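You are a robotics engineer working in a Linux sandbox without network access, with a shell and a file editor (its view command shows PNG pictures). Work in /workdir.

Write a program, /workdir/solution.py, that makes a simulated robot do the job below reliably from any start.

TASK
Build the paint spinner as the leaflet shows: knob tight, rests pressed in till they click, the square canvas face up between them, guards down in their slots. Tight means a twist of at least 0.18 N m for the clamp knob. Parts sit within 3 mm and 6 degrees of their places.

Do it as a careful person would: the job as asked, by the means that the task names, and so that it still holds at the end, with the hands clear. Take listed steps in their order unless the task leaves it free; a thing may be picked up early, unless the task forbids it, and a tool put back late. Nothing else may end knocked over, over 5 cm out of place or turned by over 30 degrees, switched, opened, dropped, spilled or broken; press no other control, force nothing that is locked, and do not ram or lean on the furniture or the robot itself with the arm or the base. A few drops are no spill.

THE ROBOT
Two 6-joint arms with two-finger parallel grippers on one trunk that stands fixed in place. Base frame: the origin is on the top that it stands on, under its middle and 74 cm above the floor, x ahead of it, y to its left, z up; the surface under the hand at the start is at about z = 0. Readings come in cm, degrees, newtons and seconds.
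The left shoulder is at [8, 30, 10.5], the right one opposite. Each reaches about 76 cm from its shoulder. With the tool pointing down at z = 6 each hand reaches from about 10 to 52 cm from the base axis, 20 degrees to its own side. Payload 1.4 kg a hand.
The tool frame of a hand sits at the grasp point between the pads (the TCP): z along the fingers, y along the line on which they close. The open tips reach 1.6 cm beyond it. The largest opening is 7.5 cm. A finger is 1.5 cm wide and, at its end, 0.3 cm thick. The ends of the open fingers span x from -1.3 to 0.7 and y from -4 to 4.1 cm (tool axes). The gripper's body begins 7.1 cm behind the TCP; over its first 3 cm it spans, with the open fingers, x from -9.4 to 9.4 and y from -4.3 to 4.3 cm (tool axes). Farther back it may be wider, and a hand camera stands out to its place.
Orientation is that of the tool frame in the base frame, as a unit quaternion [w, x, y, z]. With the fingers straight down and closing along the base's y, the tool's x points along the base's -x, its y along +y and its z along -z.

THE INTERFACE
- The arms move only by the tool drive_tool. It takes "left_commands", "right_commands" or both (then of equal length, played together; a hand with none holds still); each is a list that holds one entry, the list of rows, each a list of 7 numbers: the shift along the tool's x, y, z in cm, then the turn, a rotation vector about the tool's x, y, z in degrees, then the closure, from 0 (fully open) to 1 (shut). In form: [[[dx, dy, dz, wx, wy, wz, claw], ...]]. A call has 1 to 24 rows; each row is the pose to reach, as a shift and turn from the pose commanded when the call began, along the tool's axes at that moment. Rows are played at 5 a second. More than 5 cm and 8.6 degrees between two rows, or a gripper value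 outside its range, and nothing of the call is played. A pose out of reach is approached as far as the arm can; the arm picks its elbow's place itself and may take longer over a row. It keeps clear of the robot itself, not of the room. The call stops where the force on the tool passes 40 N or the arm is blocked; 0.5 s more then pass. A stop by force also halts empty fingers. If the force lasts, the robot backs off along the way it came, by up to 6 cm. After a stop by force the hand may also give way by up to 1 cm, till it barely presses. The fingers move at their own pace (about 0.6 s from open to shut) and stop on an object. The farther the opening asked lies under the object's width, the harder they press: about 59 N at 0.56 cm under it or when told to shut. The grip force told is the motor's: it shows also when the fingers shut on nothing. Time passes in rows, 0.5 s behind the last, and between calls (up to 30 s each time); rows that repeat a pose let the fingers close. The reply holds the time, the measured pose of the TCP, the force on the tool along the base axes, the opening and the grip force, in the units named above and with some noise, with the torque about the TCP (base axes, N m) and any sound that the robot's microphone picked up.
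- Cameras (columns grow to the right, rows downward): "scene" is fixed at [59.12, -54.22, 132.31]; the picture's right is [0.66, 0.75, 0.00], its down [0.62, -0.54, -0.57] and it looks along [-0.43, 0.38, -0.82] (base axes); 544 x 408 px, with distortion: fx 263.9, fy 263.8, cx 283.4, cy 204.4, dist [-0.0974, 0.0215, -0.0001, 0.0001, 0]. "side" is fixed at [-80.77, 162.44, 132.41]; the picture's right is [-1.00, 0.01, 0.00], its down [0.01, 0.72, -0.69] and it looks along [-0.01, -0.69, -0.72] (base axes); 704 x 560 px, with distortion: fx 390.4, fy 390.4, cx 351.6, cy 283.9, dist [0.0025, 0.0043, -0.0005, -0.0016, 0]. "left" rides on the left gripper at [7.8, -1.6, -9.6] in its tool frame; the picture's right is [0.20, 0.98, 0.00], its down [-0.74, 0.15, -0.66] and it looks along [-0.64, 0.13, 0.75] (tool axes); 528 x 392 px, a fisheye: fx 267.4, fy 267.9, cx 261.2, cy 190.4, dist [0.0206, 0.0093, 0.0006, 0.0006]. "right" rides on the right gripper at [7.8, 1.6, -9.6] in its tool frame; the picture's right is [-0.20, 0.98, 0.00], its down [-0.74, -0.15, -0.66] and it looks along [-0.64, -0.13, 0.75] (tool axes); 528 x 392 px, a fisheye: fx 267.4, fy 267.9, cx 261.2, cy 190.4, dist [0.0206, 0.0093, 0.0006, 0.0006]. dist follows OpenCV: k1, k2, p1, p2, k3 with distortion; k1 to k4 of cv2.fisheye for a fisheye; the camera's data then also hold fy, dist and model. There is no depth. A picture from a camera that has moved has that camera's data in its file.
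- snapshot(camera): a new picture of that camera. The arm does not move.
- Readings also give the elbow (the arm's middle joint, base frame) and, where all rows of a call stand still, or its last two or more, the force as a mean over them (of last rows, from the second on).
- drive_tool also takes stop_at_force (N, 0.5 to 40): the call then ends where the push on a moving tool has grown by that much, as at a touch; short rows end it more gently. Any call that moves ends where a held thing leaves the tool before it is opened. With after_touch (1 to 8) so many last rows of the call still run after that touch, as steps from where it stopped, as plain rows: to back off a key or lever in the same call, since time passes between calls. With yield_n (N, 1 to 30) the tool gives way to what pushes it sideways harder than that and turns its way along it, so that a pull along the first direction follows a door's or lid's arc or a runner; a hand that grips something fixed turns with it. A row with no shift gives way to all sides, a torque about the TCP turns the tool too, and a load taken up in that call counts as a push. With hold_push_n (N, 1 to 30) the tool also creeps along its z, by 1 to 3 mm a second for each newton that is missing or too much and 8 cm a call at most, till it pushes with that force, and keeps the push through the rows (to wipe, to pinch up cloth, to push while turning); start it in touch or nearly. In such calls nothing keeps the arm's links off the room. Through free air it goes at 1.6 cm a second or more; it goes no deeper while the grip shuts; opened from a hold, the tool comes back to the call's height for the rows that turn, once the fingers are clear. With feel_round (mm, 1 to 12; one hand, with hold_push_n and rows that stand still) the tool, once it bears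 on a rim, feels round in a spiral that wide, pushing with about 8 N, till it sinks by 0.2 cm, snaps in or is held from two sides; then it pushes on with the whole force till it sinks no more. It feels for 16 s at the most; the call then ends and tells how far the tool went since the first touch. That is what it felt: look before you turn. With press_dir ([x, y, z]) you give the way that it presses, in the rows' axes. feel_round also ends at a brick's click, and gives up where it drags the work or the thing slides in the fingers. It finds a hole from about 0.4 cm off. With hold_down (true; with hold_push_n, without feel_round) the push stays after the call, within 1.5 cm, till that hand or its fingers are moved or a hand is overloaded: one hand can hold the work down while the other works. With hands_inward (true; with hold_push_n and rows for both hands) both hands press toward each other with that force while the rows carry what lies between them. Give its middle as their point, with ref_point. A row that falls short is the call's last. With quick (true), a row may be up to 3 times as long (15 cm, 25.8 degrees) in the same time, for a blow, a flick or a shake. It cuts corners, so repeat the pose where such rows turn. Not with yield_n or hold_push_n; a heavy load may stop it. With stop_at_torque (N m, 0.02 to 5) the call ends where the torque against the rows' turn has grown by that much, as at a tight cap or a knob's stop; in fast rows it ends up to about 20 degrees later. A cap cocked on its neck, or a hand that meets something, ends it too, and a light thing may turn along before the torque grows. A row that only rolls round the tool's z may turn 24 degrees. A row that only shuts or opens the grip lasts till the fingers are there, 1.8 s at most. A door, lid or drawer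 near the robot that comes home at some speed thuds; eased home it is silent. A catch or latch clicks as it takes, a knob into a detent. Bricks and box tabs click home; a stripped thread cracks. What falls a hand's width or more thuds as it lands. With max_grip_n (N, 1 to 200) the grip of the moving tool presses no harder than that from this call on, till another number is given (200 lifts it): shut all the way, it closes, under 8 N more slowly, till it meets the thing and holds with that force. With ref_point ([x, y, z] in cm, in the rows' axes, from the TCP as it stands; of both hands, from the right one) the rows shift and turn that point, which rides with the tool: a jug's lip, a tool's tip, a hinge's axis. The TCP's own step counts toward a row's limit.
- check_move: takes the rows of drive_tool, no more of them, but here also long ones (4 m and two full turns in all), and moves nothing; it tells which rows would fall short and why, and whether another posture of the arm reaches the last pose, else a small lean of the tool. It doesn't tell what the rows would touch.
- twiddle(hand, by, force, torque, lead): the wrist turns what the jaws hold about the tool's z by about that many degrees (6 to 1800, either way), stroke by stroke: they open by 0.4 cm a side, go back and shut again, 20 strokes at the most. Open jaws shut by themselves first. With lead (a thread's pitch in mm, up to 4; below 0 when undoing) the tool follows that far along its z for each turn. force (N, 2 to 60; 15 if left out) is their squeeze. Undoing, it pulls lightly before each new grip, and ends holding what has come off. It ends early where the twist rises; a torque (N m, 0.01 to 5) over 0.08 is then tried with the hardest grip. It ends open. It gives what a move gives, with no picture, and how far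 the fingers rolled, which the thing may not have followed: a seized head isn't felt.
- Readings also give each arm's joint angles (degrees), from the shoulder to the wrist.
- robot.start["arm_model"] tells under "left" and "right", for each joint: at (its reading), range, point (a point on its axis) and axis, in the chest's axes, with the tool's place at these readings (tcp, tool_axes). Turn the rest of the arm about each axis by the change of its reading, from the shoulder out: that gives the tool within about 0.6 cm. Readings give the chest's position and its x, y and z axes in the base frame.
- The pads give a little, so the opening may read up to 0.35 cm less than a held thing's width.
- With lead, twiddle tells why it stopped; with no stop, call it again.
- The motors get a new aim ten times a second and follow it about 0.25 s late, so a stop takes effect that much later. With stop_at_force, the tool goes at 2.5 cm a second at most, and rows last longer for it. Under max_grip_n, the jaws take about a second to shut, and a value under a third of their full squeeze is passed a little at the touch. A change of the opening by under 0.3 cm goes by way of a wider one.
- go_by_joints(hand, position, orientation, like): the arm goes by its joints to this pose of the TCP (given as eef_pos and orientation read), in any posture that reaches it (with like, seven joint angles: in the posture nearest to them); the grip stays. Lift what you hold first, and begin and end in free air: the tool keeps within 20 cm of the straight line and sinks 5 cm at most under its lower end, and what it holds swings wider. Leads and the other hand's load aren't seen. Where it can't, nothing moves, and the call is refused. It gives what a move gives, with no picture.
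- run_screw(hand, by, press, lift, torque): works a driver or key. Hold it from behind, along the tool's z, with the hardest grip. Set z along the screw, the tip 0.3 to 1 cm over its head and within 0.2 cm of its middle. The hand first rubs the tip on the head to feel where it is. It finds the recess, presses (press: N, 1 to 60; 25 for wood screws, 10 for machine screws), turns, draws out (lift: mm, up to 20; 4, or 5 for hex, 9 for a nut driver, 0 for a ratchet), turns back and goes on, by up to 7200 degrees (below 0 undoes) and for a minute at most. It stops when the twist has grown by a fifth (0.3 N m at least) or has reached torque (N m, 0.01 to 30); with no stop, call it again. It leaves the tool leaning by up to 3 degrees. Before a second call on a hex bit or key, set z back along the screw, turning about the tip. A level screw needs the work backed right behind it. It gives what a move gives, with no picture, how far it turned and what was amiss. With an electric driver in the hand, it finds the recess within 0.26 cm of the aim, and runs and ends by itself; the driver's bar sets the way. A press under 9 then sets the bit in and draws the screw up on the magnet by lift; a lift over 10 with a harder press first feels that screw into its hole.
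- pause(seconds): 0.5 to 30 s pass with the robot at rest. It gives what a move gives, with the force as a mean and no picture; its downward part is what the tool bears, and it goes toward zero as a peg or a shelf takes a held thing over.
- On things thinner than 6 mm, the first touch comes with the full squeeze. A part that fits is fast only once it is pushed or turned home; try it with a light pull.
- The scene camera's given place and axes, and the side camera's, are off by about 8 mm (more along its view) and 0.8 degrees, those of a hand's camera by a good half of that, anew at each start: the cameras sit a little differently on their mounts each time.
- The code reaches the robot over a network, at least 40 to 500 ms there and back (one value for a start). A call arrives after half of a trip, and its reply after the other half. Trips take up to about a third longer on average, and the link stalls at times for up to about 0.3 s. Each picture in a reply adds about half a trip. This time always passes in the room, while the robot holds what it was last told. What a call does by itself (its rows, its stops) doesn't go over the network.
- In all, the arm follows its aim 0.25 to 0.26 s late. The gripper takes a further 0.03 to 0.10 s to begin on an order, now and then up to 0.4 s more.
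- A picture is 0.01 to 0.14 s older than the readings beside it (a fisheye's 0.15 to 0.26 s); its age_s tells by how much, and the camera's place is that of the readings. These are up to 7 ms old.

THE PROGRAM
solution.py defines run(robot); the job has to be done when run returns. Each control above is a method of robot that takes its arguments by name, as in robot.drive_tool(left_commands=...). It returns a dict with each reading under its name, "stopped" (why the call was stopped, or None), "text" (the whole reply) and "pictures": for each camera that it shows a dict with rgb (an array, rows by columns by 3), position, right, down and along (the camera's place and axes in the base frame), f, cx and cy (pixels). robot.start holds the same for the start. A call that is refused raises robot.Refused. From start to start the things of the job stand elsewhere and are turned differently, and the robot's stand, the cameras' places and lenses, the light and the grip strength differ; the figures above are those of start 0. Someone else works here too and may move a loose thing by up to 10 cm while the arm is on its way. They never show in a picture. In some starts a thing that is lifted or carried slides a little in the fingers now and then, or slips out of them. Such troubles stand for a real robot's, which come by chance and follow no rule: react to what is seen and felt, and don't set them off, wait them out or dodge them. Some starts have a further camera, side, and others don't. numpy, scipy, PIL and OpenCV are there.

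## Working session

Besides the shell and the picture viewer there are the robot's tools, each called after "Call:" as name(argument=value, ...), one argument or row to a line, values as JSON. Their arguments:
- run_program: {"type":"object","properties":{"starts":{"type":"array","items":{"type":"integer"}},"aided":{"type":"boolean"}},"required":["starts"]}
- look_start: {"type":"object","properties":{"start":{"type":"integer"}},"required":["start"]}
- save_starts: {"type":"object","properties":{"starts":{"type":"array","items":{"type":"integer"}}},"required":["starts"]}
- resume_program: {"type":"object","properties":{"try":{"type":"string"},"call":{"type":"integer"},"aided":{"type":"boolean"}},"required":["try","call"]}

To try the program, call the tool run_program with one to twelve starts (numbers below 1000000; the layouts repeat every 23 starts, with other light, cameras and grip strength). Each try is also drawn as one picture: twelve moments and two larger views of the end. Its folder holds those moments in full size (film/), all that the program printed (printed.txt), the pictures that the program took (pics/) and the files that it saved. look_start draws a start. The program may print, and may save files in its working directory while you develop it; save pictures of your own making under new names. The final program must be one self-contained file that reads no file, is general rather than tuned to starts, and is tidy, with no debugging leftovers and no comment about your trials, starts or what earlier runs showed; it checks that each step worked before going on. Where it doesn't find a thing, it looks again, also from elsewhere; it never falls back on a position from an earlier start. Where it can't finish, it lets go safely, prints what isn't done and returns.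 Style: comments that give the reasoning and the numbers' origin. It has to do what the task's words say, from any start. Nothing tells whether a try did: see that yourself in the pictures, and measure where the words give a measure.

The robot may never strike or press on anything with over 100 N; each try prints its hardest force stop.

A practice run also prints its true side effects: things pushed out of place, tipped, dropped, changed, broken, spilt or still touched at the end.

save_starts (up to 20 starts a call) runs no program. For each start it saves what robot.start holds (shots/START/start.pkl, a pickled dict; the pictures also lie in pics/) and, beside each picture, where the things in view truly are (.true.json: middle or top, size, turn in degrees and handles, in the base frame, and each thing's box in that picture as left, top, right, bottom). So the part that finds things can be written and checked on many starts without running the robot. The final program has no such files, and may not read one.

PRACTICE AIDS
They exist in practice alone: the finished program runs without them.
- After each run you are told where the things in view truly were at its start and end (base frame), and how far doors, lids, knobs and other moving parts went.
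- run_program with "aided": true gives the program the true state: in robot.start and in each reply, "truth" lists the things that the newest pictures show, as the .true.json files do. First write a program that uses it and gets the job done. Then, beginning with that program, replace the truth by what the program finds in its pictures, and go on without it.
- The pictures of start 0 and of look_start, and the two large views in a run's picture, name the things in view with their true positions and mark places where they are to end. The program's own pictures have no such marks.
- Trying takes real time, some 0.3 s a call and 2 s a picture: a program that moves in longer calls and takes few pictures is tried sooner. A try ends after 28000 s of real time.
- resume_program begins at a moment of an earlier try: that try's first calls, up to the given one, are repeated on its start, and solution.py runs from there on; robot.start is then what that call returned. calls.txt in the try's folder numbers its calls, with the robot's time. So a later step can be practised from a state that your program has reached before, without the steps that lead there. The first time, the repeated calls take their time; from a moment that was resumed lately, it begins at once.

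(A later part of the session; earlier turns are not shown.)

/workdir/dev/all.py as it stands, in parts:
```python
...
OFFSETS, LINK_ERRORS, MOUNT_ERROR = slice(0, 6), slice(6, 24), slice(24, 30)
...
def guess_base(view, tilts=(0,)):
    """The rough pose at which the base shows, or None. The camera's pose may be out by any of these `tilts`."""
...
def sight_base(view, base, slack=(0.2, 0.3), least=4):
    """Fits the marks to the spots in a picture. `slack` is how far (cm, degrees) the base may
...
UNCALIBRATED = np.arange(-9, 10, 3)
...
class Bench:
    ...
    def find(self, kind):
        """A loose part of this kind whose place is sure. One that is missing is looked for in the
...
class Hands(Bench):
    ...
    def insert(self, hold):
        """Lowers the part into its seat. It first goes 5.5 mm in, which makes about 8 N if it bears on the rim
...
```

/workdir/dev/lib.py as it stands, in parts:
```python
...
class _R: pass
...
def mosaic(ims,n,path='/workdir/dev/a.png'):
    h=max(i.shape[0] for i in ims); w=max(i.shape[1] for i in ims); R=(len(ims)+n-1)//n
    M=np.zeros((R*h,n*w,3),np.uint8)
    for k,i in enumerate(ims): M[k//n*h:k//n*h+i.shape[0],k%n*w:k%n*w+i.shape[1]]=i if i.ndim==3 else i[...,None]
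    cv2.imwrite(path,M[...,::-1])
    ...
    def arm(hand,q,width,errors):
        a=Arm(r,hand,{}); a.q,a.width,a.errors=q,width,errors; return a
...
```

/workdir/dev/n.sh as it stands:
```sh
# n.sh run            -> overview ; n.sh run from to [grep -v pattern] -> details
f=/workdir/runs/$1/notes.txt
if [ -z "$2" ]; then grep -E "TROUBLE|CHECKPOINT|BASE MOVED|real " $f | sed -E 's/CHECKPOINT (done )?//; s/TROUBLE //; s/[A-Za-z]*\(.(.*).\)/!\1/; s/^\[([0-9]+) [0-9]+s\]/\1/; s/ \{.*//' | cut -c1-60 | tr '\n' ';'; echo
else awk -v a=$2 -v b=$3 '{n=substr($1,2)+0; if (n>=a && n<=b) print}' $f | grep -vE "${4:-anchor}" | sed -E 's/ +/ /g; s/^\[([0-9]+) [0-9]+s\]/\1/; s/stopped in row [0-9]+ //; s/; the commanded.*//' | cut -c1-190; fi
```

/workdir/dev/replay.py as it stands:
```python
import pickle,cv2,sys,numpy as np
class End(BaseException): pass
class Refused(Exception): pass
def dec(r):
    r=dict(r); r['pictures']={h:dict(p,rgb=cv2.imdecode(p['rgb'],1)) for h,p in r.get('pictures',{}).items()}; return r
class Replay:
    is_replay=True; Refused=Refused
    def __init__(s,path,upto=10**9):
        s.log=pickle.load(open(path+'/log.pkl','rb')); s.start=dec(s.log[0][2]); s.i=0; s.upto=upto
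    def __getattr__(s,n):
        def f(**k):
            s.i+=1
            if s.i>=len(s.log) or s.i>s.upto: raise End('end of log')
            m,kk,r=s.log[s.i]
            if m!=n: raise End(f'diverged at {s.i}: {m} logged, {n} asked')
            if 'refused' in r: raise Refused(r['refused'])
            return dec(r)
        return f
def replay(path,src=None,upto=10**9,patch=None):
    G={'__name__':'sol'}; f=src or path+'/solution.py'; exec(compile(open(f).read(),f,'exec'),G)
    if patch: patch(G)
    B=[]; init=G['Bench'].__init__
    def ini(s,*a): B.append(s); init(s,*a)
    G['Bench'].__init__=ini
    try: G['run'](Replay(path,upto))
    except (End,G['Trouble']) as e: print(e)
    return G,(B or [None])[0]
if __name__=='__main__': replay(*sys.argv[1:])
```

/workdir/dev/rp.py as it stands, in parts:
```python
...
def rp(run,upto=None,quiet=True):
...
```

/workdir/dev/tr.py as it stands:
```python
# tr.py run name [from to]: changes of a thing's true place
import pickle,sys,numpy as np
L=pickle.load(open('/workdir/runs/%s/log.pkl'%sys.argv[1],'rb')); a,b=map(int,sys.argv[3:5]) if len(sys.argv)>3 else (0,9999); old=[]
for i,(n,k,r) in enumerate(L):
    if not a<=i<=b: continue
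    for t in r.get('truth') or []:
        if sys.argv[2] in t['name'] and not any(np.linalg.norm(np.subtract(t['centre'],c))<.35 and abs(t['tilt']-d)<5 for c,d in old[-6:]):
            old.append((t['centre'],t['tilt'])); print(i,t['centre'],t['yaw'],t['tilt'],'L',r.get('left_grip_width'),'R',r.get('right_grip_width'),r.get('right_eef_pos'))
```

```bash
cd /workdir
for s in 87 79; do sh dev/n.sh 024_start$s 300 600 | awk '/== knob/{f=1} f' | sed -E 's/ \| (kno|bla|hub) [-0-9.]+,[-0-9.]+/ |/g; s/ t[0-9]+//g' | awk '!/turned/ || ++c%2==0 || c>12' | head -44; echo; done;  sh dev/n.sh 024_start70 400 426 | sed -E 's/ \| (kno|bla|hub) [-0-9.]+,[-0-9.]+/ |/g; s/ t[0-9]+//g'
```

```text
308 == knob 119 right 1.89 [-0.21 0. -0.98] [-0.27 0. 2.21] 5.35 (0.00 0.00 8.45.0 y-75.0)
311 sight knob 0.92 [-0.08 0.15 0.06]
314 sight knob 0.99 [0.06 0.07 0.09]
315 gripped 3.06 [-0.07 -0. 0.16 0. -0.06 0. ]
323 held knob 0.86 [ 0.14 -0.01 0.02 -0.26 0.21 -0. ] (-0.07 -0.61 11.59.4 y-75.3) | z11.5 y27
328 held knob 0.85 [-0.01 0.01 0.02 -0.4 -0.7 -0. ] (0.01 0.06 9.47.2 y-75.0) | z9.4 y28
334 slide 0.05 (0.09 0.27 8.65.1 y-74.9) F0,-1,1 M-0.02 w3.06 | z8.6 y28
336 held knob 0.79 [ 0.02 -0. -0. -0.46 -1.13 -0. ] (0.12 0.16 8.70.0 y-75.0) | z8.6 y28
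337 slide -0.35 (0.02 0.17 8.41.1 y-75.1) F3,-2,12 M0.06 w3.06 | z8.4 y28
338 stroke 5 34 [-0.04 0.1 -0.99] [[ 28.07 22.39 80.93 75.5 -8.04 -81.02]
338 block 70 1.12 3.42 [-71.25 30.28 114.32 -19.42 -53.61 63.63]
344 turned 185 10.3 F-3,-3,8 M0.05 w3.09 | z8.3 y-151 | z6.3 y3 | z2.8 y0
350 turned 515 10.26 F2,-1,12 M-0.01 w3.09 | z8.2 y-120 | z6.4 y1 | z2.8 y-2
356 turned 845 10.13 F1,-1,9 M0.02 w3.09 | z8.1 y-89 | z6.4 y-2 | z2.8 y-5
362 turned 1175 10.02 F2,-1,11 M0.03 w3.11 | z8.0 y-58 | z6.4 y-4 | z2.8 y-7
368 turned 1505 9.88 F1,-1,13 M0.07 w3.11 | z7.9 y-28 | z6.4 y-5 | z2.8 y-8
374 turned 1835 9.72 F2,1,10 M0.03 w3.11 | z7.8 y4 | z6.3 y-6 | z2.8 y-9
377 turned 2000 9.73 F2,1,12 M0.05 w3.09 | z7.7 y-162 | z6.4 y-8 | z2.9 y-10
380 turned 2165 9.6 F3,1,11 M0.08 w3.13 | z7.6 y34 | z6.4 y-9 | z2.8 y-11
383 stopped: (right hand): the torque grew by the amount asked
383 turned 2330 9.66 F3,2,5 M-0.05 w3.08 | z7.7 y11 | z6.5 y-11 | z2.9 y-14
388 twist F0,1,15 M0.19 w3.09 | z7.7 y8 | z6.4 y-14 | z2.9 y-16
389 twist F-3,-2,9 M0.25 w3.09 | z7.6 y4 | z6.3 y-16 | z2.9 y-19
390 twist F1,1,12 M0.33 w3.09 | z7.6 y-1 | z6.3 y-18 | z2.9 y-20
391 twist F-2,-1,10 M0.37 w3.09 | z7.7 y-5 | z6.4 y-20 | z2.9 y-22
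392 twist F-4,-2,9 M0.46 w3.09 | z7.7 y-10 | z6.4 y-21 | z2.9 y-24
398 cross 0.81 (0.02 -0.03 6.41.4 y76.0) | ora 0.0,-0.1 z6.5 y-104
398 lower 0.63 (0.03 -0.03 6.39.1 y-14.9) | z6.5 y-15
398 confirm knob 119 0.44 (-0.01 -0.31 8.04.6 y-89.6) | z7.7 y-4
403 cross 0.88 (0.03 -0.06 6.44.1 y75.9) | ora 0.0,-0.1 z6.5 y-104
403 lower 0.8 (0.05 -0.13 6.38.0 y-14.7) | z6.5 y-15
403 confirm knob 119 0.76 (0.04 -0.06 7.76.6 y-89.6) | z7.7 y-4
408 cross 0.84 (0.07 -0.13 6.43.2 y76.1) | ora 0.0,-0.1 z6.5 y-104
408 lower 0.83 (0.01 -0.03 6.41.3 y-15.0) | z6.5 y-15
408 confirm knob 119 0.75 (0.09 -0.09 7.87.2 y-89.5) | z7.7 y-4
423 canvas 0.88*
423 knob 0.05 0.05 0.02
423 knob 0.05 0.05 0.02
423 knob 0.05 0.05 0.02
464 guard 0.89* 0.88* 0.86* 0.85*
472 measure guard 133 0.57 [-1. 0.19 0.06 0.04 0.47 0.11]
472 measure guard 134 0.56 [0.24 0.16 0.07 0.37 0.12 0.23]
472 measure guard 135 0.25 [ 0.1 -0.21 0.05 -0.53 0.08 0.47]
472 measure guard 136 0.62 [ 0.39 0.21 0.06 0.82 -0.01 0.3 ]

401 == knob 122 right 0.3 [ 0.31 0. -0.95] [-0.44 0. 2.19] 5.35 (0.00 0.00 8.45.0 y45.0)
404 sight knob 0.88 [-0.05 -0.04 -0.04]
407 sight knob 0.78 [ 0.08 0.09 -0.03]
408 gripped 3.07 [ 0.11 -0. 0.11 -0. -0.15 -0. ]
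412 held knob 0.61 [-0.02 -0.01 0.07 0.38 0.2 -0. ] (0.26 -0.11 11.74.2 y45.0) | z11.7 y149
417 held knob 0.59 [ 0.07 0. -0.01 -0.47 -0.33 -0. ] (0.07 0.01 9.33.7 y44.8) | z9.3 y149
423 slide 0.05 (-0.11 -0.05 8.94.2 y45.6) F2,2,8 M-0.01 w3.07 | z9.0 y150
425 held knob 0.64 [-0.14 0.04 0.1 0.11 1.47 -0. ] (-0.36 0.06 9.17.1 y45.7) | z9.0 y150
426 text: the right tool went since the first touch: [-0.06, -0.05, -0.04]
426 felt -0.1 F-1,0,8 M-0.05 w3.07 | z8.9 y150
427 slide 2.6 (-0.25 0.12 11.29.7 y46.2) F-4,-3,-2 M-0.08 w3.07 | z11.1 y150
429 held knob 0.63 [-0.01 -0.03 -0.1 0.92 0.35 -0. ] (-0.24 0.12 11.12.0 y46.2) | z11.1 y150
435 held knob 0.6 [ 0.06 0.01 0.04 -0.53 -0.67 0. ] (0.14 -0.06 9.56.7 y44.8) | z9.4 y149
440 slide 0.05 (0.07 -0.08 8.65.2 y45.1) F2,2,1 M-0.01 w3.07 | z8.5 y149
442 held knob 0.66 [ 0.05 0.01 -0.02 -0.28 -1.35 0. ] (0.03 0.04 8.61.3 y45.1) | z8.5 y149
443 slide -0.35 (0.01 -0.04 8.41.6 y45.1) F2,3,7 M-0.01 w3.07 | z8.4 y149
444 stroke 15 30 [-0.21 0.45 -0.87] [[ 35.74 41.8 51.56 83.18 -28.79 -75.67]
444 block 69 1.62 2.79 [-14.64 45.35 62.23 69.55 43.43 -7.3 ]
451 turned 215 10.58 F-4,-3,7 M0.07 w3.09 | z8.1 y-59 | z5.6 y178 | z2.7 y-52
457 turned 505 10.47 F-3,-4,6 M0.05 w3.08 | z8.1 y21 | z5.7 y170 | z2.7 y-60
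463 turned 795 10.35 F-3,-2,8 M0.07 w3.08 | z8.0 y103 | z5.7 y167 | z2.7 y-63
469 turned 1085 10.21 F-3,-2,7 M0.03 w3.09 | z7.9 y-176 | z5.6 y167 | z2.7 y-64
475 turned 1375 10.16 F-2,-4,6 M0.06 w3.09 | z7.8 y-92 | z5.6 y167 | z2.6 y-64
481 turned 1665 10.1 F-4,-3,8 M0.02 w3.09 | z7.7 y-8 | z5.8 y171 | z2.7 y-64
484 turned 1810 10.07 F-3,-2,8 M0.05 w3.09 | z7.6 y-146 | z5.3 y170 | z2.6 y-65
487 turned 1955 9.93 F-4,-3,9 M0.08 w3.07 | z7.7 y74 | z6.2 y171 | z2.8 y-63
490 turned 2100 9.86 F-3,-3,5 M0.07 w3.09 | z7.6 y-62 | z6.1 y174 | z2.8 y-60
493 turned 2245 9.93 F-3,-3,7 M0.04 w3.07 | z7.5 y161 | z5.6 y173 | z2.6 y-61
496 stopped: (right hand): the torque grew by the amount asked
496 turned 2390 10.18 F-5,-1,-1 M-0.05 w3.08 | z7.6 y120 | z6.5 y164 | z2.8 y-69
501 twist F3,0,12 M0.12 w3.09 | z7.7 y117 | z6.4 y161 | z2.9 y-72
502 twist F3,0,9 M0.16 w3.08 | z7.6 y115 | z6.3 y159 | z2.8 y-75
503 twist F2,-1,10 M0.27 w3.07 | z7.6 y112 | z6.2 y157 | z2.8 y-76
504 twist F-1,-3,6 M0.29 w3.05 | z7.6 y108 | z6.2 y156 | z2.8 y-77
505 twist F2,-2,10 M0.38 w3.05 | z7.6 y104 | z6.2 y155 | z2.8 y-78
506 twist F1,0,10 M0.38 w3.05 | z7.6 y100 | z6.2 y154 | z2.8 y-79
507 twist F2,-1,10 M0.49 w3.05 | z7.6 y96 | z6.2 y153 | z2.8 y-81
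513 cross 0.77 (-0.06 -0.03 6.50.3 y71.8) | ora -0.1,0.0 z6.5 y-108
513 lower 0.71 (-0.17 0.03 6.46.1 y-18.9) | z6.5 y161
513 confirm knob 122 0.74 (-0.10 -0.05 7.79.6 y25.7) | z7.7 y104
517 cross 0.85 (-0.16 -0.08 6.41.2 y72.2) | ora -0.1,0.0 z6.5 y-108
517 lower 0.82 (-0.08 -0.01 6.38.2 y-18.7) | z6.5 y161
517 confirm knob 122 0.69 (-0.20 -0.07 7.85.2 y26.2) | z7.7 y104
522 cross 0.85 (-0.08 -0.06 6.37.1 y72.3) | ora -0.1,0.0 z6.5 y-108

400 turned 1595 9.94 F2,-1,16 M0.07 w3.09 | z7.8 y-30 | z6.4 y-20 | z2.8 y-21
403 turned 1760 9.84 F1,-1,13 M0.04 w3.11 | z7.8 y166 | z6.4 y-19 | z2.8 y-22
406 turned 1925 9.76 F2,-1,14 M0.06 w3.09 | z7.7 y0 | z6.4 y-20 | z2.8 y-23
409 turned 2090 9.69 F3,-1,12 M0.03 w3.10 | z7.7 y-164 | z6.3 y-19 | z2.8 y-23
412 stopped: (right hand): the torque grew by the amount asked
412 turned 2255 9.77 F-1,0,3 M-0.04 w3.09 | z7.7 y106 | z6.4 y-18 | z2.9 y-23
417 twist F0,0,15 M0.09 w3.10 | z7.7 y103 | z6.3 y-21 | z2.8 y-26
418 twist F-3,-1,12 M0.27 w3.10 | z7.7 y99 | z6.3 y-23 | z2.9 y-28
419 twist F0,0,17 M0.36 w3.10 | z7.7 y95 | z6.4 y-25 | z2.9 y-30
420 twist F-2,-1,12 M0.43 w3.10 | z7.7 y90 | z6.4 y-27 | z2.9 y-31
426 cross 0.7 (-0.06 -0.11 6.45.2 y67.4) | ora -0.1,-0.2 z6.5 y-113
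426 lower 0.48 (-0.09 -0.14 6.43.2 y-21.7) | z6.5 y-21
426 confirm knob 119 0.5 (-0.09 -0.29 8.04.5 y22.9) | z7.7 y95
426 CHECKPOINT done knob
426 steady 1 -1.91 0 2 23
```

```bash
cd /workdir && sh dev/n.sh 024_start80 284 500 | grep -vE "^[0-9]+ (guard|rest|hub|board|canvas|knob|bearing|spacer|measure)" | sed -E 's/\[[^]]*\]//' | cut -c1-130 | head -90
```

```text
284 confirm hub 114 0.62 (-0.13 0.06 2.93 t1.5 y0.0) | hub -0.1,0.1 z2.9 y115 t0
284 CHECKPOINT done hub
294 inspect black arm 137 0.46  0.04
294 orange arm 0.24 0.09 0.10 0.13
294 orange arm 0.24 0.09 0.10 0.13
347 orange arm 0.46* 0.15 0.08 0.11
347 black arm 0.49* 0.18 0.17 0.27
355 inspect orange arm 163 0.5  0.09
355 == black arm 167 right 0.09  [2.73 0. 1.9 ] 4.8 (-21.75 39.52 0.00 t0.0 y90.3)
358 sight black arm 0.64 
362 sight black arm 0.63 
363 gripped 2.5 
366 stopped: (right hand): the force on the tool changed by as much as was asked
366 slide -0.25 (-21.97 39.47 0.35 t0.4 y90.7) F1,4,9 M0.01 w2.50 
375 inspect black arm 167 0.2  0.07
375 black arm 0.41 0.18 0.23 0.42*
382 inspect black arm 182 0.72  0.13
382 == black arm 182 right 0.59  [2.73 0. 1.9 ] 4.8 (-0.00 0.00 6.45 t0.0 y60.0)
384 sight black arm 0.8 
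387 sight black arm 0.76 
388 gripped 2.5 
394 held black arm 0.73  (-0.00 0.22 11.44 t0.8 y59.5) | bla -0.1,0.3 z11.5 y-120 t1
399 held black arm 0.75  (0.12 -0.03 9.51 t0.5 y60.1) | bla 0.0,0.0 z9.5 y-119 t1
405 slide 2.05 (0.04 0.03 8.47 t0.2 y59.7) F0,0,1 M0.00 w2.50 | bla -0.0,0.1 z8.6 y-120 t0
407 held black arm 0.67  (0.06 -0.03 8.50 t0.7 y59.9) | bla -0.0,0.1 z8.6 y-120 t0
408 slide -0.35 (-0.00 -0.05 6.31 t0.7 y59.9) F-1,0,5 M0.01 w2.50 | bla -0.1,-0.0 z6.5 y-120 t0
413 cross 0.84 (-0.03 -0.07 6.40 t0.1 y59.8) | bla -0.1,-0.0 z6.5 y-120 t0
413 confirm black arm 182 0.84 (-0.03 -0.07 6.40 t0.1 y59.8) | bla -0.1,-0.0 z6.5 y-120 t0
413 CHECKPOINT done black arm
413 == orange arm 163 right 0.47  [2.58 0. 1.94] 4.8 (-0.03 -0.07 6.45 t0.0 y-30.2)
415 sight orange arm 0.19 
415 TROUBLE Lost('the orange arm is no longer where it was')
432 orange arm 0.79* 0.20 0.21 0.05
432 == orange arm 187 right 0.15  [2.73 0. 1.9 ] 4.8 (-0.03 -0.07 6.45 t0.0 y-30.2)
435 sight orange arm 0.8 
437 sight orange arm 0.73 
441 sight orange arm 0.7 
442 gripped 2.5 
449 held orange arm 0.66  (-0.20 0.14 11.20 t1.7 y-30.1) | ora -0.1,-0.0 z11.0 y-30 t179
449 cross 0.67 (-0.01 -0.04 6.45 t0.9 y59.5) | bla -0.1,-0.0 z6.5 y-120 t0
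452 held orange arm 0.61  (-0.15 -0.01 9.05 t0.7 y-30.3) | ora 0.0,-0.1 z8.8 y-30 t178
454 slide 1.45 (0.01 -0.09 7.91 t0.2 y-30.5) F3,0,0 M0.02 w2.50 | ora 0.2,-0.3 z7.7 y-30 t179
456 held orange arm 0.78  (0.12 -0.28 7.79 t0.6 y-30.7) | ora 0.2,-0.3 z7.7 y-30 t179
457 stopped: (right hand): the force on the tool changed by as much as was asked
457 slide -0.35 (-0.03 -0.09 7.01 t0.1 y-30.5) F-4,1,0 M-0.02 w2.50 | ora 0.0,-0.2 z7.0 y-30 t178
458 text: the right tool went since the first touch: 
458 felt -0.05 F0,0,8 M0.05 w2.50 | ora 0.0,-0.2 z7.0 y-30 t177
459 slide 4.0 (-0.09 -0.01 10.61 t0.5 y-30.6) F-1,0,-2 M0.05 w2.50 | ora -0.1,-0.0 z10.6 y-30 t178
461 held orange arm 0.66  (-0.24 0.10 10.72 t0.3 y-30.5) | ora -0.1,-0.0 z10.6 y-30 t178
461 cross 0.76 (0.03 -0.17 6.40 t0.3 y59.3) | bla 0.0,-0.1 z6.5 y-120 t0
466 held orange arm 0.62  (0.07 -0.22 9.14 t0.4 y-30.5) | ora 0.2,-0.3 z9.0 y-30 t178
469 slide 1.45 (-0.12 -0.04 8.11 t1.0 y-30.7) F2,-2,14 M0.04 w2.50 | ora 0.1,-0.2 z6.9 y-30 t166
471 held orange arm 0.37  (0.10 -0.13 8.23 t4.1 y-30.7) | ora 0.2,-0.2 z6.4 y-30 t166
472 text: the right tool went since the first touch: 
472 felt -1.6 F1,-1,8 M0.04 w2.50 | ora 0.3,-0.1 z5.3 y-31 t166
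473 slide -0.35 (0.37 -0.25 6.63 t3.2 y-31.1) F3,-1,8 M0.00 w2.50 | ora 0.4,-0.2 z5.4 y-30 t167
478 cross 0.77 (0.08 -0.12 6.75 t0.3 y-31.1) | ora -0.0,0.1 z7.1 y-31 t180
478 lower 0.62 (-0.01 0.02 6.42 t0.1 y58.2) | bla -0.0,0.1 z6.5 y-121 t0
478 confirm orange arm 187 0.77 (0.08 -0.11 6.75 t0.3 y-31.1) | ora -0.0,0.1 z7.1 y-31 t180
478 CHECKPOINT done orange arm
478 == knob 178 right 0.07  [-0.35 0. 2.15] 5.35 (-0.00 0.00 8.45 t0.0 y0.0)
481 sight knob 0.76 
485 sight knob 0.73 
486 gripped 3.07 
490 held knob 0.77  (-0.15 -0.06 11.68 t0.2 y0.2) | kno -0.2,-0.0 z11.6 y97 t1
497 held knob 0.75  (-0.03 0.03 9.46 t3.7 y-0.0) | kno -0.1,0.1 z9.4 y97 t0
```

```bash
cd /workdir && python3 dev/tr.py 024_start80 "orange spinner" 0 440; python3 dev/tr.py 024_start80 "black spinner" 0 380;  python3 - <<'E'
import json,glob
K={'ball bearing':2,'brass spacer':1,'spinner hub':1,'black spinner arm':1,'orange spinner arm':1,'clamp knob':1,'canvas rest':4,'square canvas':1,'splash guard':4}
for s in range(23):
    T={}
    for f in glob.glob(f'shots/{s}/**/*.true.json',recursive=True):
        J=json.load(open(f))
        for t in (J if isinstance(J,list) else [v for v in J.values() if isinstance(v,list)][0]): T[t['name'],tuple(t['centre'])]=t
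    o=[(n,t['tilt']) for (n,c),t in T.items() if n in K and t['tilt']>3]; m=[n for n in K if sum(k[0]==n for k in T)<K[n]]
    if o or m: print(s,o,m)
E
python3 - <<'E'
import pickle,numpy as np
np.set_printoptions(precision=2,suppress=True,linewidth=170)
L=pickle.load(open('/workdir/runs/024_start80/log.pkl','rb'))
for i in (96,98,112):
    n,k,r=L[i]; print(i,n,r['stopped'],r['right_eef_pos'],r['right_wrist_force'],r['right_wrist_torque'],r['right_joint angles'],np.array(k['right_commands'][0])[[6,-1]])
print(L[98][2]['text'][-500:])
E
```

```text
0 [15.9, -23.1, 0.6] 108.0 0 L 7.49 R 7.49 [39.94, -29.69, 13.1]
128 [17.1, -22.4, 1.3] 111.0 90 L 0.54 R 0.0 [18.93, -22.11, 1.95]
129 [16.7, -23.0, 1.3] 111.0 90 L 0.54 R 0.99 [18.91, -22.1, 1.93]
147 [20.5, -24.4, 1.4] 76.0 174 L 0.54 R 4.77 [22.48, -29.52, 1.87]
364 [20.4, -24.7, 3.3] 76.0 161 L 0.54 R 2.5 [22.15, -9.67, 4.93]
365 [19.6, -24.3, 0.6] 81.0 180 L 0.54 R 2.5 [17.03, 14.86, 5.53]
0 [22.2, -12.5, 0.6] -90.0 0 L 7.49 R 7.49 [39.94, -29.69, 13.1]
364 [22.3, -12.3, 3.6] -91.0 1 L 0.54 R 2.5 [22.15, -9.67, 4.93]
365 [17.3, 12.2, 3.9] -90.0 1 L 0.54 R 2.5 [17.03, 14.86, 5.53]
366 [17.1, 12.0, 0.6] -90.0 1 L 0.54 R 2.5 [16.83, 14.77, 2.24]
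367 [17.3, 12.9, 1.2] -90.0 3 L 0.54 R 2.5 [17.0, 15.6, 3.09]
368 [17.8, 13.1, 0.6] -87.0 0 L 0.54 R 3.81 [17.09, 15.88, 3.37]
0 [] ['ball bearing']
1 [('brass spacer', 90)] ['canvas rest']
2 [('clamp knob', 36)] ['brass spacer']
3 [('ball bearing', 46)] ['canvas rest']
4 [('splash guard', 4), ('splash guard', 4)] ['canvas rest']
5 [] ['canvas rest']
6 [] ['ball bearing', 'brass spacer']
7 [] ['ball bearing', 'canvas rest']
8 [('ball bearing', 45)] ['canvas rest']
9 [('clamp knob', 90)] ['canvas rest']
10 [] ['canvas rest']
11 [] ['canvas rest']
12 [('ball bearing', 51)] ['canvas rest']
13 [('brass spacer', 90)] ['ball bearing']
14 [] ['canvas rest']
15 [] ['canvas rest']
16 [] ['canvas rest']
17 [] ['canvas rest']
18 [] ['ball bearing']
19 [] ['canvas rest']
20 [] ['canvas rest']
21 [] ['canvas rest']
22 [] ['canvas rest']
96 drive_tool None [17.72, -21.85, 4.46] [-0.6, 0.3, 1.1] [0.03, -0.01, -0.04] [32.6, -29.2, 0.0, 143.5, 56.4, 96.6, 34.4] [[  9.96 -12.4    2.7   31.28  23.2   -4.04   0.51]
 [  9.96 -12.4    2.7   31.28  23.2   -4.04   0.51]]
98 drive_tool stopped in row 8 (right hand): the force on the tool passed its limit at 47 N (the readings are from after the stop); the commanded pose is now the measured one [17.85, -22.23, 2.82] [-0.4, 1.2, 4.8] [-0.11, -0.04, -0.02] [30.8, -27.9, 0.0, 146.7, 52.1, 96.1, 32.7] [[-0.3   0.39  2.86 -1.35 -0.57  0.32  0.51]
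 [-0.3   0.39  2.86 -1.35 -0.57  0.32  0.51]]
112 drive_tool stopped in row 9 (right hand): the force on the tool passed its limit at 47 N (the readings are from after the stop); the commanded pose is now the measured one [17.94, -22.15, 2.79] [0.1, -0.1, 5.8] [-0.12, 0.0, -0.03] [31.2, -27.3, 0.0, 146.4, 52.1, 96.4, 33.0] [[-0.63  0.29  3.03 -0.11 -0.94  0.32  0.51]
 [-0.63  0.29  3.03 -0.11 -0.94  0.32  0.51]]
_force: 0.1
right_joint angles: [30.8, -27.9, 0.0, 146.7, 52.1, 96.1, 32.7]
right_elbow: [-2.89, -35.28, 33.8]
right joints allow a turn about the tool's z of: [80.0, -20.0]
chest position: [-0.0, 0.01, 10.5]
chest axes: [[1.0, 0.0, 0.0], [0.0, 1.0, 0.0], [0.0, 0.0, 1.0]]
head pan, tilt: [-18.4, 50.7]
stops so far: 1, the hardest at 47 N
stopped in row 8 (right hand): the force on the tool passed its limit at 47 N (the readings are from after the stop); the commanded pose is now the measured one
```

```bash
cd /workdir
sh dev/n.sh 024_start88 581 700 | grep -vE "^[0-9]+ (guard|hub|board|canvas|knob|bearing|spacer|measure|lower|text)" | sed -E 's/ \| ora.*//; s/\(.F.*\)\) //; s/ \| res [-0-9.,]+ z6.[6-9] y[-0-9]+ t[0-3]\b//g' | cut -c1-150 | head -50; for a in "75 bearing 115 125" "78 bearing 180 190" "79 bearing 100 110" "88 rest 436 440"; do set -- $a; echo $a; python3 dev/tr.py 024_start$1 $2 $3 $4 | cut -c1-45; done
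```

```text
581 cross 0.8 (0.15 0.09 6.49 t0.0 y97.0)
581 confirm rest 143 0.96 (1.06 -6.85 7.74 t0.5 y-83.0)
581 CHECKPOINT done rest 3
589 inspect rest 141 0.79 [ 28.25 -27.44 1.42] 82.37
589 steady 4 10.06 90 2 24
594 cross 0.86 (0.16 0.08 6.48 t0.1 y97.0)
597 cross gripped right F-2,-1,0 M0.00 w3.11
607 cross 0.8 (0.03 0.14 6.47 t0.1 y-173.5)
611 cross gripped left F2,-2,1 M0.04 w2.66
611 == rest 141 right 10.4 [ 0.91 0. -0.41] [-0.96 0. 1.06] 3.9 (0.98 -6.83 7.65 t0.0 y67.8)
613 sight rest 0.81 [-0.04 0.03 -0. ]
617 sight rest 0.78 [ 0.06 -0.06 0.02]
618 gripped 2.66 [ 0.05 0. 0.13 -0. -1.74 -0. ]
622 held rest 0.27 [-0. -0.01 -0. 0.06 -0.15 0. ] (0.98 -6.90 10.99 t0.3 y67.7) | res 0.9,-7.0 z10.0 y26 t0 | res -0.7,6.9 z7.0 y-83 t1
622 cross 0.41 (0.01 0.02 6.47 t0.2 y-176.2)
628 held rest 0.27 [-0. 0. 0.01 -0.01 0.23 -0. ] (0.48 -6.97 9.14 t0.2 y63.7) | res 0.5,-7.2 z8.1 y22 t0 | res -0.7,6.9 z7.0 y-83 t1
628 cross 0.52 (-0.01 0.05 6.53 t0.5 y-176.9)
632 slide 0.8 (0.41 -7.01 8.53 t0.4 y63.3) F0,0,2 M-0.06 w2.66 | res 0.4,-7.1 z7.5 y21 t1 | res -0.7,6.9 z7.0 y-83 t1
633 bear 7 ('F0,-1,7 M-0.02 w2.66', array([0.08, 0.22, 0.12]))
634 felt -0.2 F0,-2,8 M-0.05 w2.66 | res 0.6,-6.7 z7.4 y23 t3 | res -1.1,6.9 z7.0 y-83 t1
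635 bear 0 ('F1,1,0 M-0.02 w2.66', array([-0.02, -0.14, 0.18]))
636 slide 3.4 (0.24 -7.28 10.97 t1.2 y63.9) F0,1,-2 M-0.02 w2.66 | res 0.2,-7.3 z9.9 y22 t1 | res -1.0,6.9 z7.0 y-83 t1
637 held rest 0.24 [-0.01 -0. -0. 0. 0.05 -0. ] (0.24 -7.28 10.98 t1.1 y63.9) | res 0.2,-7.3 z9.9 y22 t1 | res -1.0,6.9 z7.0 y-83 t1
637 cross 0.48 (0.11 0.14 6.54 t0.5 y-173.7)
641 held rest 0.24 [ 0.02 0. 0.01 0.01 -0.17 -0. ] (0.93 -6.90 9.07 t0.5 y66.4) | res 0.9,-7.0 z8.0 y25 t0 | res -1.0,6.9 z7.0 y-83 t1
641 cross 0.48 (0.08 0.09 6.54 t1.0 y-175.9)
646 slide 0.8 (0.70 -7.04 8.51 t0.3 y63.6) F1,-1,3 M-0.01 w2.66 | res 0.6,-7.2 z7.5 y22 t1 | res -1.0,6.9 z7.0 y-83 t1
647 bear 7 ('F-1,-1,5 M-0.01 w2.66', array([0.08, 0.09, 0.03]))
648 felt -0.17 F0,-1,8 M0.05 w2.66 | res 0.6,-7.3 z7.4 y24 t3 | res -1.0,6.8 z7.0 y-83 t1
649 bear 0 ('F-2,1,1 M0.00 w2.66', array([ 0.09, -0.2 , 0.06]))
650 slide 3.4 (0.67 -7.38 10.63 t0.6 y64.0) F0,0,-2 M0.06 w2.66 | res 0.6,-7.6 z9.6 y22 t1 | res -1.0,6.8 z7.1 y-83 t1
651 held rest 0.25 [-0.02 0. -0.01 -0.05 0.34 -0. ] (0.67 -7.41 10.63 t0.6 y64.0) | res 0.6,-7.6 z9.6 y22 t1 | res -1.0,6.8 z7.1 y-83 
651 cross 0.51 (0.03 0.07 6.56 t0.9 y-172.9)
654 held rest 0.23 [ 0.01 -0. 0.01 -0.07 -0.13 0. ] (0.90 -6.98 9.02 t0.2 y67.0) | res 0.9,-7.2 z8.0 y25 t1 | res -0.9,6.8 z7.2 y-83 t
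654 cross 0.46 (0.10 0.02 6.55 t1.4 y-175.6)
657 slide 0.8 (0.76 -7.05 8.52 t0.5 y64.4) F0,-1,2 M0.00 w2.66 | res 0.7,-7.2 z7.5 y23 t1 | res -1.0,6.8 z7.0 y-83 t1
658 bear 7 ('F-1,-1,8 M-0.01 w2.66', array([ 0.13, 0.03, -0.04]))
659 felt -0.0 F0,-1,8 M-0.04 w2.66 | res 0.8,-7.1 z7.5 y24 t3
660 bear 0 ('F0,0,1 M0.01 w2.66', array([-0.08, 0.03, 0.12]))
661 slide 3.4 (0.21 -7.08 10.77 t0.7 y64.3) F0,1,-2 M-0.01 w2.66 | res 0.1,-7.1 z9.7 y23 t1 | res -1.0,6.9 z7.1 y-83 t1
662 held rest 0.23 [-0.02 0. -0. -0.01 0.2 -0. ] (0.20 -7.10 10.76 t0.7 y64.3) | res 0.1,-7.1 z9.7 y23 t1 | res -1.0,6.9 z7.1 y-83 t1
662 cross 0.46 (0.15 0.08 6.57 t0.7 y-173.3)
668 held rest 0.22 [ 0. -0.01 0. -0.14 -0.06 -0. ] (1.01 -6.95 9.03 t0.2 y66.8) | res 0.9,-7.0 z8.0 y25 t1 | res -0.9,6.8 z7.1 y-83 t1
668 cross 0.46 (0.21 -0.01 6.52 t1.2 y-176.9)
674 slide 0.8 (0.66 -7.06 8.42 t0.6 y62.6) F0,-1,2 M-0.03 w2.66 | res 0.6,-7.3 z7.4 y21 t1 | res -0.9,6.8 z7.1 y-83 t1
675 bear 7 ('F-1,0,5 M-0.07 w2.66', array([ 0.1 , 0.08, -0.02]))
676 felt -0.06 F-1,-1,8 M0.00 w2.66 | res 0.7,-7.2 z7.5 y22 t3
677 bear 0 ('F-1,1,0 M0.03 w2.66', array([-0.1 , -0.08, 0.07]))
678 slide 3.4 (0.38 -7.26 10.74 t1.1 y63.0) F0,0,-2 M0.05 w2.66 | res 0.3,-7.5 z9.7 y21 t1 | res -1.0,6.8 z7.0 y-83 t1
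678 TROUBLE Trouble('the rest does not click')
75 bearing 115 125
115 [16.8, -19.3, 0.4] 158.0 0 L 0.44 R 4.78 
115 [33.3, -44.9, 0.4] -82.0 0 L 0.44 R 4.78 
118 [17.8, -18.7, 0.4] 151.0 2 L 0.44 R 2.42 
119 [18.0, -18.5, 3.1] 151.0 3 L 0.44 R 2.42 
120 [20.9, -10.8, 0.4] 165.0 0 L 0.44 R 0.0 [
78 bearing 180 190
180 [18.9, -39.7, 0.4] -168.0 0 L None R None
180 [39.1, 1.2, 2.9] -2.0 0 L None R None Non
182 [18.9, -39.7, 3.5] -168.0 0 L 0.57 R 2.48
183 [25.8, -38.5, 0.4] -172.0 0 L 0.57 R 0.08
79 bearing 100 110
100 [20.1, -10.8, 0.4] -48.0 0 L None R None 
100 [52.6, -31.6, 0.4] -8.0 0 L None R None N
102 [20.2, -10.7, 3.5] -48.0 0 L 0.48 R 2.48 
103 [22.0, -5.7, 1.6] -94.0 0 L 0.48 R 0.0 [2
88 rest 436 440
436 [22.0, -38.1, 5.2] 92.0 0 L 2.55 R 2.66 [
436 [27.8, -38.0, 2.2] 92.0 0 L 2.55 R 2.66 [
436 [22.2, -43.9, 2.2] 92.0 0 L 2.55 R 2.66 [
436 [28.0, -43.8, 2.2] 92.0 0 L 2.55 R 2.66 [
437 [28.2, -27.7, 1.5] -146.0 82 L 2.55 R 0.0
```

```bash
cd /workdir && sh dev/n.sh 024_start82 92 410 | grep -E "^[0-9]+ (bearing|inspect|==|TROUBLE|spacer)" | cut -c1-150 | head -30; sh dev/n.sh 024_start76 0 100 | head; cat dev/rp.py; sed -n 150,276p dev/src/30_view.py
```

```text
92 bearing 0.82* 0.09 0.51* 0.17 0.08
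92 spacer 0.81*
92 == bearing 123 right 0.02 [ 0.1 0. -0.99] [-0.23 0. 1.79] 4.8 (-0.00 0.00 2.50 t0.0 y15.0)
131 inspect spacer 128 0.59 [ 32.96 -36.03 0.62] 84.7
131 spacer 0.52 0.51 0.69 0.69* 0.13 0.35 0.32 0.14 0.32 0.14
140 inspect spacer 132 0.31 [54.69 21.62 0.65] 47.43
140 spacer 0.45 0.58* 0.56 0.13 0.35 0.32 0.14 0.32 0.14 0.21
147 inspect spacer 140 0.52 [54.94 30.77 0.52] 88.2
193 bearing 0.14 0.19 0.30 0.09
193 spacer 0.52* 0.50 0.49 0.51 0.49 0.19 0.24 0.34 0.13 0.21
200 inspect spacer 176 0.44 [54.64 30.75 0.78] 86.74
200 spacer 0.38 0.35 0.47 0.51* 0.11 0.19 0.24 0.34 0.13 0.21
208 inspect spacer 189 0.6 [ 32.79 -36. 0.77] 89.14
208 == spacer 189 right 4.51 [ 0.95 0. -0.31] [-1.2 0. 0.93] 3.95 (-5.80 -0.17 1.74 t30.0 y29.8)
228 inspect spacer 189 0.92 [ 33.5 -18.91 1.99] 0.0
228 == spacer 189 right 0.0 [ 0.1 0. -0.99] [-0.3 0. 1.95] 3.95 (-0.00 0.00 3.30 t0.0 y15.0)
258 bearing 0.11 0.15 0.06 0.13
258 bearing 0.11 0.15 0.06 0.13
304 bearing 0.18 0.17 0.09 0.11
304 bearing 0.18 0.17 0.09 0.11
351 bearing 0.13 0.11 0.09 0.08
351 bearing 0.13 0.11 0.09 0.08
351 bearing 0.13 0.11 0.09 0.08
351 TROUBLE Trouble('no bearing is to be seen')
351 bearing 0.13 0.11 0.09 0.08
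351 bearing 0.13 0.11 0.09 0.08
395 bearing 0.09 0.53* 0.09 0.04
403 inspect bearing 300 0.18 [ 16.15 -31.98 0.4 ] 0.01
403 bearing 0.09 0.09 0.04 0.08
92 Traceback (most recent call last):
 File "solution.py", line 2559, in run
 try: _run(REC)
 ~~~~^^^^^
 File "solution.py", line 2487, in run
 b = Builder(robot); b.survey(); checkpoint('survey', b)
 ~~~~~~~~^^
 File "solution.py", line 1370, in survey
 self.calibrate_arm(arm)
 ~~~~~~~~~~~~~~~~~~^^^^^
# replay with hooks: FITS = every fit_part call (call no, kind, start, views, result), VIEWS by call no
import sys; sys.path.insert(0,'/workdir/dev')
exec(open('/workdir/dev/lib.py').read())
from replay import replay,End
import io
def rp(run,upto=None,quiet=True):
    path='/workdir/runs/'+run; FITS=[]; VIEWS={}
    upto=upto or len(pickle.load(open(path+'/log.pkl','rb')))-2
    def patch(G):
        if quiet: G['_NOTES']=io.StringIO()
        fp=G['fit_part']; lk=G['Arm'].look
        def f(kind,pose,views,*a):
            r=fp(kind,pose,views,*a); FITS.append((G['REC'].n,kind,pose,views,a,r)); return r
        def l(s):
            v=lk(s); VIEWS[G['REC'].n]=v; v.truth=G['REC'].last_truth; v.n=G['REC'].n; return v
        G['fit_part']=f; G['Arm'].look=l
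    G,b=replay(path,patch=patch,upto=upto)
    return G,b,FITS,VIEWS
    spread = 0.25 * inverse(fit.jac.T @ fit.jac) + np.diag([0.03] * 3 + [0.15] * 3) ** 2
    return error, inverse(np.linalg.cholesky(spread))


def measure_colour_cast(views, base):
    """How far a camera's colours are off, from the bench's wood in front of and beside the base."""
    points = place(base, grid(np.arange(-32, 12), np.arange(-40, 40), [0]))
    colours = np.vstack([sample(view.rgb, view.pixels(points)[None])[0, view.shows(points)] for view in views])
    logs = np.log(colours[(colours.max(1) < 245) & (colours[:, 1] > 110)] + 8.0)
    offsets, cast = logs[:, [0, 2]] - logs[:, [1]] - WOOD, np.zeros(2)
    for radius in (0.3, 0.14, 0.1, 0.07):
        cast = np.median(offsets[norm(offsets - cast) < radius], 0)
    return cast


def find_spots(view, frame, half, scale):
    """Bright spots on a blue-grey ground about the origin of `frame`: places (base frame) and areas."""
    plan, shown = view.plan(view.rgb, frame, half, scale)
    ground = cv2.medianBlur(plan, int(2.1 * scale) * 2 + 1).astype(np.float32)
    excess = cv2.GaussianBlur((plan - ground).max(2), (0, 0), 0.8)
    spoilt = ~shown | (plan.sum(2) < 0.6 * ground.sum(2)) | (ground[..., 2] < 0.9 * ground[..., 0])
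    labels = ndimage.label(excess > 15)[0]
    spots = []
    for number, box in enumerate(ndimage.find_objects(labels), 1):
        box = tuple(slice(max(s.start - 4, 0), s.stop + 4) for s in box)
        inside = labels[box] == number
        peak = excess[box][inside].max()
        if peak < 25 or max(inside.shape) > 4 * scale or spoilt[box][ndimage.binary_dilation(inside, iterations=3)].any():
            continue
        weight = np.clip((excess[box] / peak - 0.3) / 0.4, 0, 1) * inside
        middle = (np.array(ndimage.center_of_mass(weight)) + [box[0].start, box[1].start]) / scale - half
        spots.append([*place(frame, np.r_[middle, 0]), weight.sum() / scale ** 2])
    spots = np.reshape(spots, (-1, 4))
    return spots[:, :3], spots[:, 3]


def match_marks(spots, areas):
    """How many marks fit spots, and at which pose of the base, going by any two spots that could be two larger marks."""
    matches = [(0, None)]
    for i, j in itertools.combinations(np.flatnonzero(MARKS[:, 2] > 0.55), 2):
        span = MARK_POINTS[j] - MARK_POINTS[i]
        like = [np.flatnonzero(np.abs(np.log(areas / MARKS[k, 2])) < 0.6) for k in (i, j)]
        for a, b in itertools.product(*like):
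            if abs(norm(spots[b] - spots[a]) / norm(span) - 1) < 0.12:
                pose = (upright((spots[a] + spots[b]) / 2, heading(spots[b] - spots[a]) - heading(span))
                        @ shift(-(MARK_POINTS[i] + MARK_POINTS[j]) / 2))
                gaps = norm(place(pose, MARK_POINTS)[:, None] - spots).min(1)
                matches.append((np.exp(-(gaps / 0.6) ** 2).sum(), pose))
    return max(matches, key=lambda match: match[0])


def guess_base(view, tilts=(0,)):
    """The rough pose at which the base shows, or None. The camera's pose may be out by any of these `tilts`."""
    ahead = view.at_height([view.centre[0], 90], TRAY_Z)
    spots, areas = find_spots(view, shift(ahead), 36, 9)
    best, best_score = None, 5.5
    for about_x, about_y in grid(tilts, tilts):
        error = shift(view.eye) @ turn(0, about_x) @ turn(1, about_y) @ shift(-view.eye)
        rays = place(error, spots) - view.eye
        score, pose = match_marks(view.eye + rays * (TRAY_Z - view.eye[2]) / rays[:, 2:], areas)
        if score > best_score:
            best, best_score = inverse(error) @ pose, score
    return best


class Sighting:
    """The base as one picture shows it: its pose in the camera's frame, and how sure that is."""

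    def __init__(self, view, seen, information, marks):
        self.view, self.seen, self.information, self.marks = view, seen, information, marks


def sight_base(view, base, slack=(0.2, 0.3), least=4):
    """Fits the marks to the spots in a picture. `slack` is how far (cm, degrees) the base may
    seem off `base`. Returns None unless at least `least` marks fit to a pixel."""
    seen, taken = inverse(view.pose) @ base, view.pose
    prior, error = np.repeat(slack, 3), np.zeros(6)
    for gate in (0.8, 0.5, 0.3) if slack[0] > 0.5 else (0.55,):
        view.pose = base @ inverse(seen @ twist(error))
        spots, areas = find_spots(view, base @ shift(TRAY_Z * UP), 13, 13)
        pixels, view.pose = view.pixels(spots), taken
        if len(spots) < least:
            return None
        gaps = norm(place(base, MARK_POINTS)[:, None] - spots)
        nearest = gaps.argmin(1)
        # A mark that is partly hidden has the wrong area, and its middle would mislead.
        used = (gaps.min(1) < gate) & (np.abs(areas[nearest] - MARKS[:, 2]) < 0.13 + 0.17 * MARKS[:, 2])

        def misses(e):
            return view.pixels(MARK_POINTS[used], inverse(seen @ twist(e))) - pixels[nearest[used]]

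        while True:
            if used.sum() < min(least, 6):
                return None
            error, information = solve(lambda e: np.r_[misses(e).ravel() / 0.25, e / prior], error)
            off = norm(misses(error))
            if off.max() < 0.8:
                break
            used[np.flatnonzero(used)[off.argmax()]] = False
    if used.sum() < least:
        return None
    return Sighting(view, seen @ twist(error), information - np.diag(0.99 / prior ** 2), used.sum())


def calibrate(arm, fingers, sightings, base, base_is_known):
    """Sets the arm's errors so that all its sightings show the base in one place; returns that
    place. The first arm to be calibrated settles where the base is, and the second goes by it."""
    q = np.array([s.view.q for s in sightings])
    # Gear play and the age of a picture leave about 0.7 mm and 0.15 degree that no model explains.
    play = np.diag([0.07] * 3 + [0.15] * 3) ** 2
    weights = [inverse(np.linalg.cholesky(inverse(s.information) + play)) for s in sightings]

    def moved_base(x):
        return base @ upright([x[-3], x[-2], 0], x[-1])

    def residuals(x):
        errors = x[:-3]
        expected = inverse(arm.frames(q, errors)[-1] @ arm.mount(errors)) @ moved_base(x)
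        misses = [w @ untwist(inverse(s.seen) @ e) for w, s, e in zip(weights, sightings, expected)]
        return np.concatenate(misses + [errors / ERROR_SPREAD, fingers[1] @ (errors[MOUNT_ERROR] - fingers[0]),
                                        x[-3:] / (0.001 if base_is_known else 20)])

    x = solve(residuals, np.r_[arm.errors, 0, 0, 0], 3)[0]
    arm.errors = x[:-3]
    return moved_base(x)
```

```bash
cd /workdir && cat > /tmp/t.py <<'E'
import sys; sys.path.insert(0,'/workdir/dev')
from rp import *
G,b,F,V=rp('024_start76',91)
vs=[v for n,v in V.items() if v.arm.hand=='left']
print([(v.n) for v in vs],[ (s.view.n,s.marks) for s in b.sightings[b.left]], b.left.errors[:6], b.left.errors[MOUNT_ERROR])
for v in vs[1:]:
    g=guess_base(v,UNCALIBRATED); s=g is not None and sight_base(v,g,(3,5),4); print(v.n,g is not None,s and s.marks,end='; ')
mosaic([cv2.resize(v.rgb,(330,245)) for v in vs[1:13]],4)
E
python3 /tmp/t.py
```

```text
end of log
[6, 8, 10, 57, 60, 64, 66, 68, 72, 75, 78, 80, 82, 84, 87, 90] [(57, np.int64(16)), (60, np.int64(14)), (64, np.int64(12))] [-0.58  0.15  0.28  3.47 -1.3   1.49] [ 0.07 -0.09  0.06  0.08 -0.12  0.15]
8 False False; 10 False False; 57 True 16; 60 True 14; 64 True 12; 66 True 5; 68 True None; 72 False False; 75 False False; 78 True 4; 80 False False; 82 False False; 84 False False; 87 False False; 90 False False; 
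```

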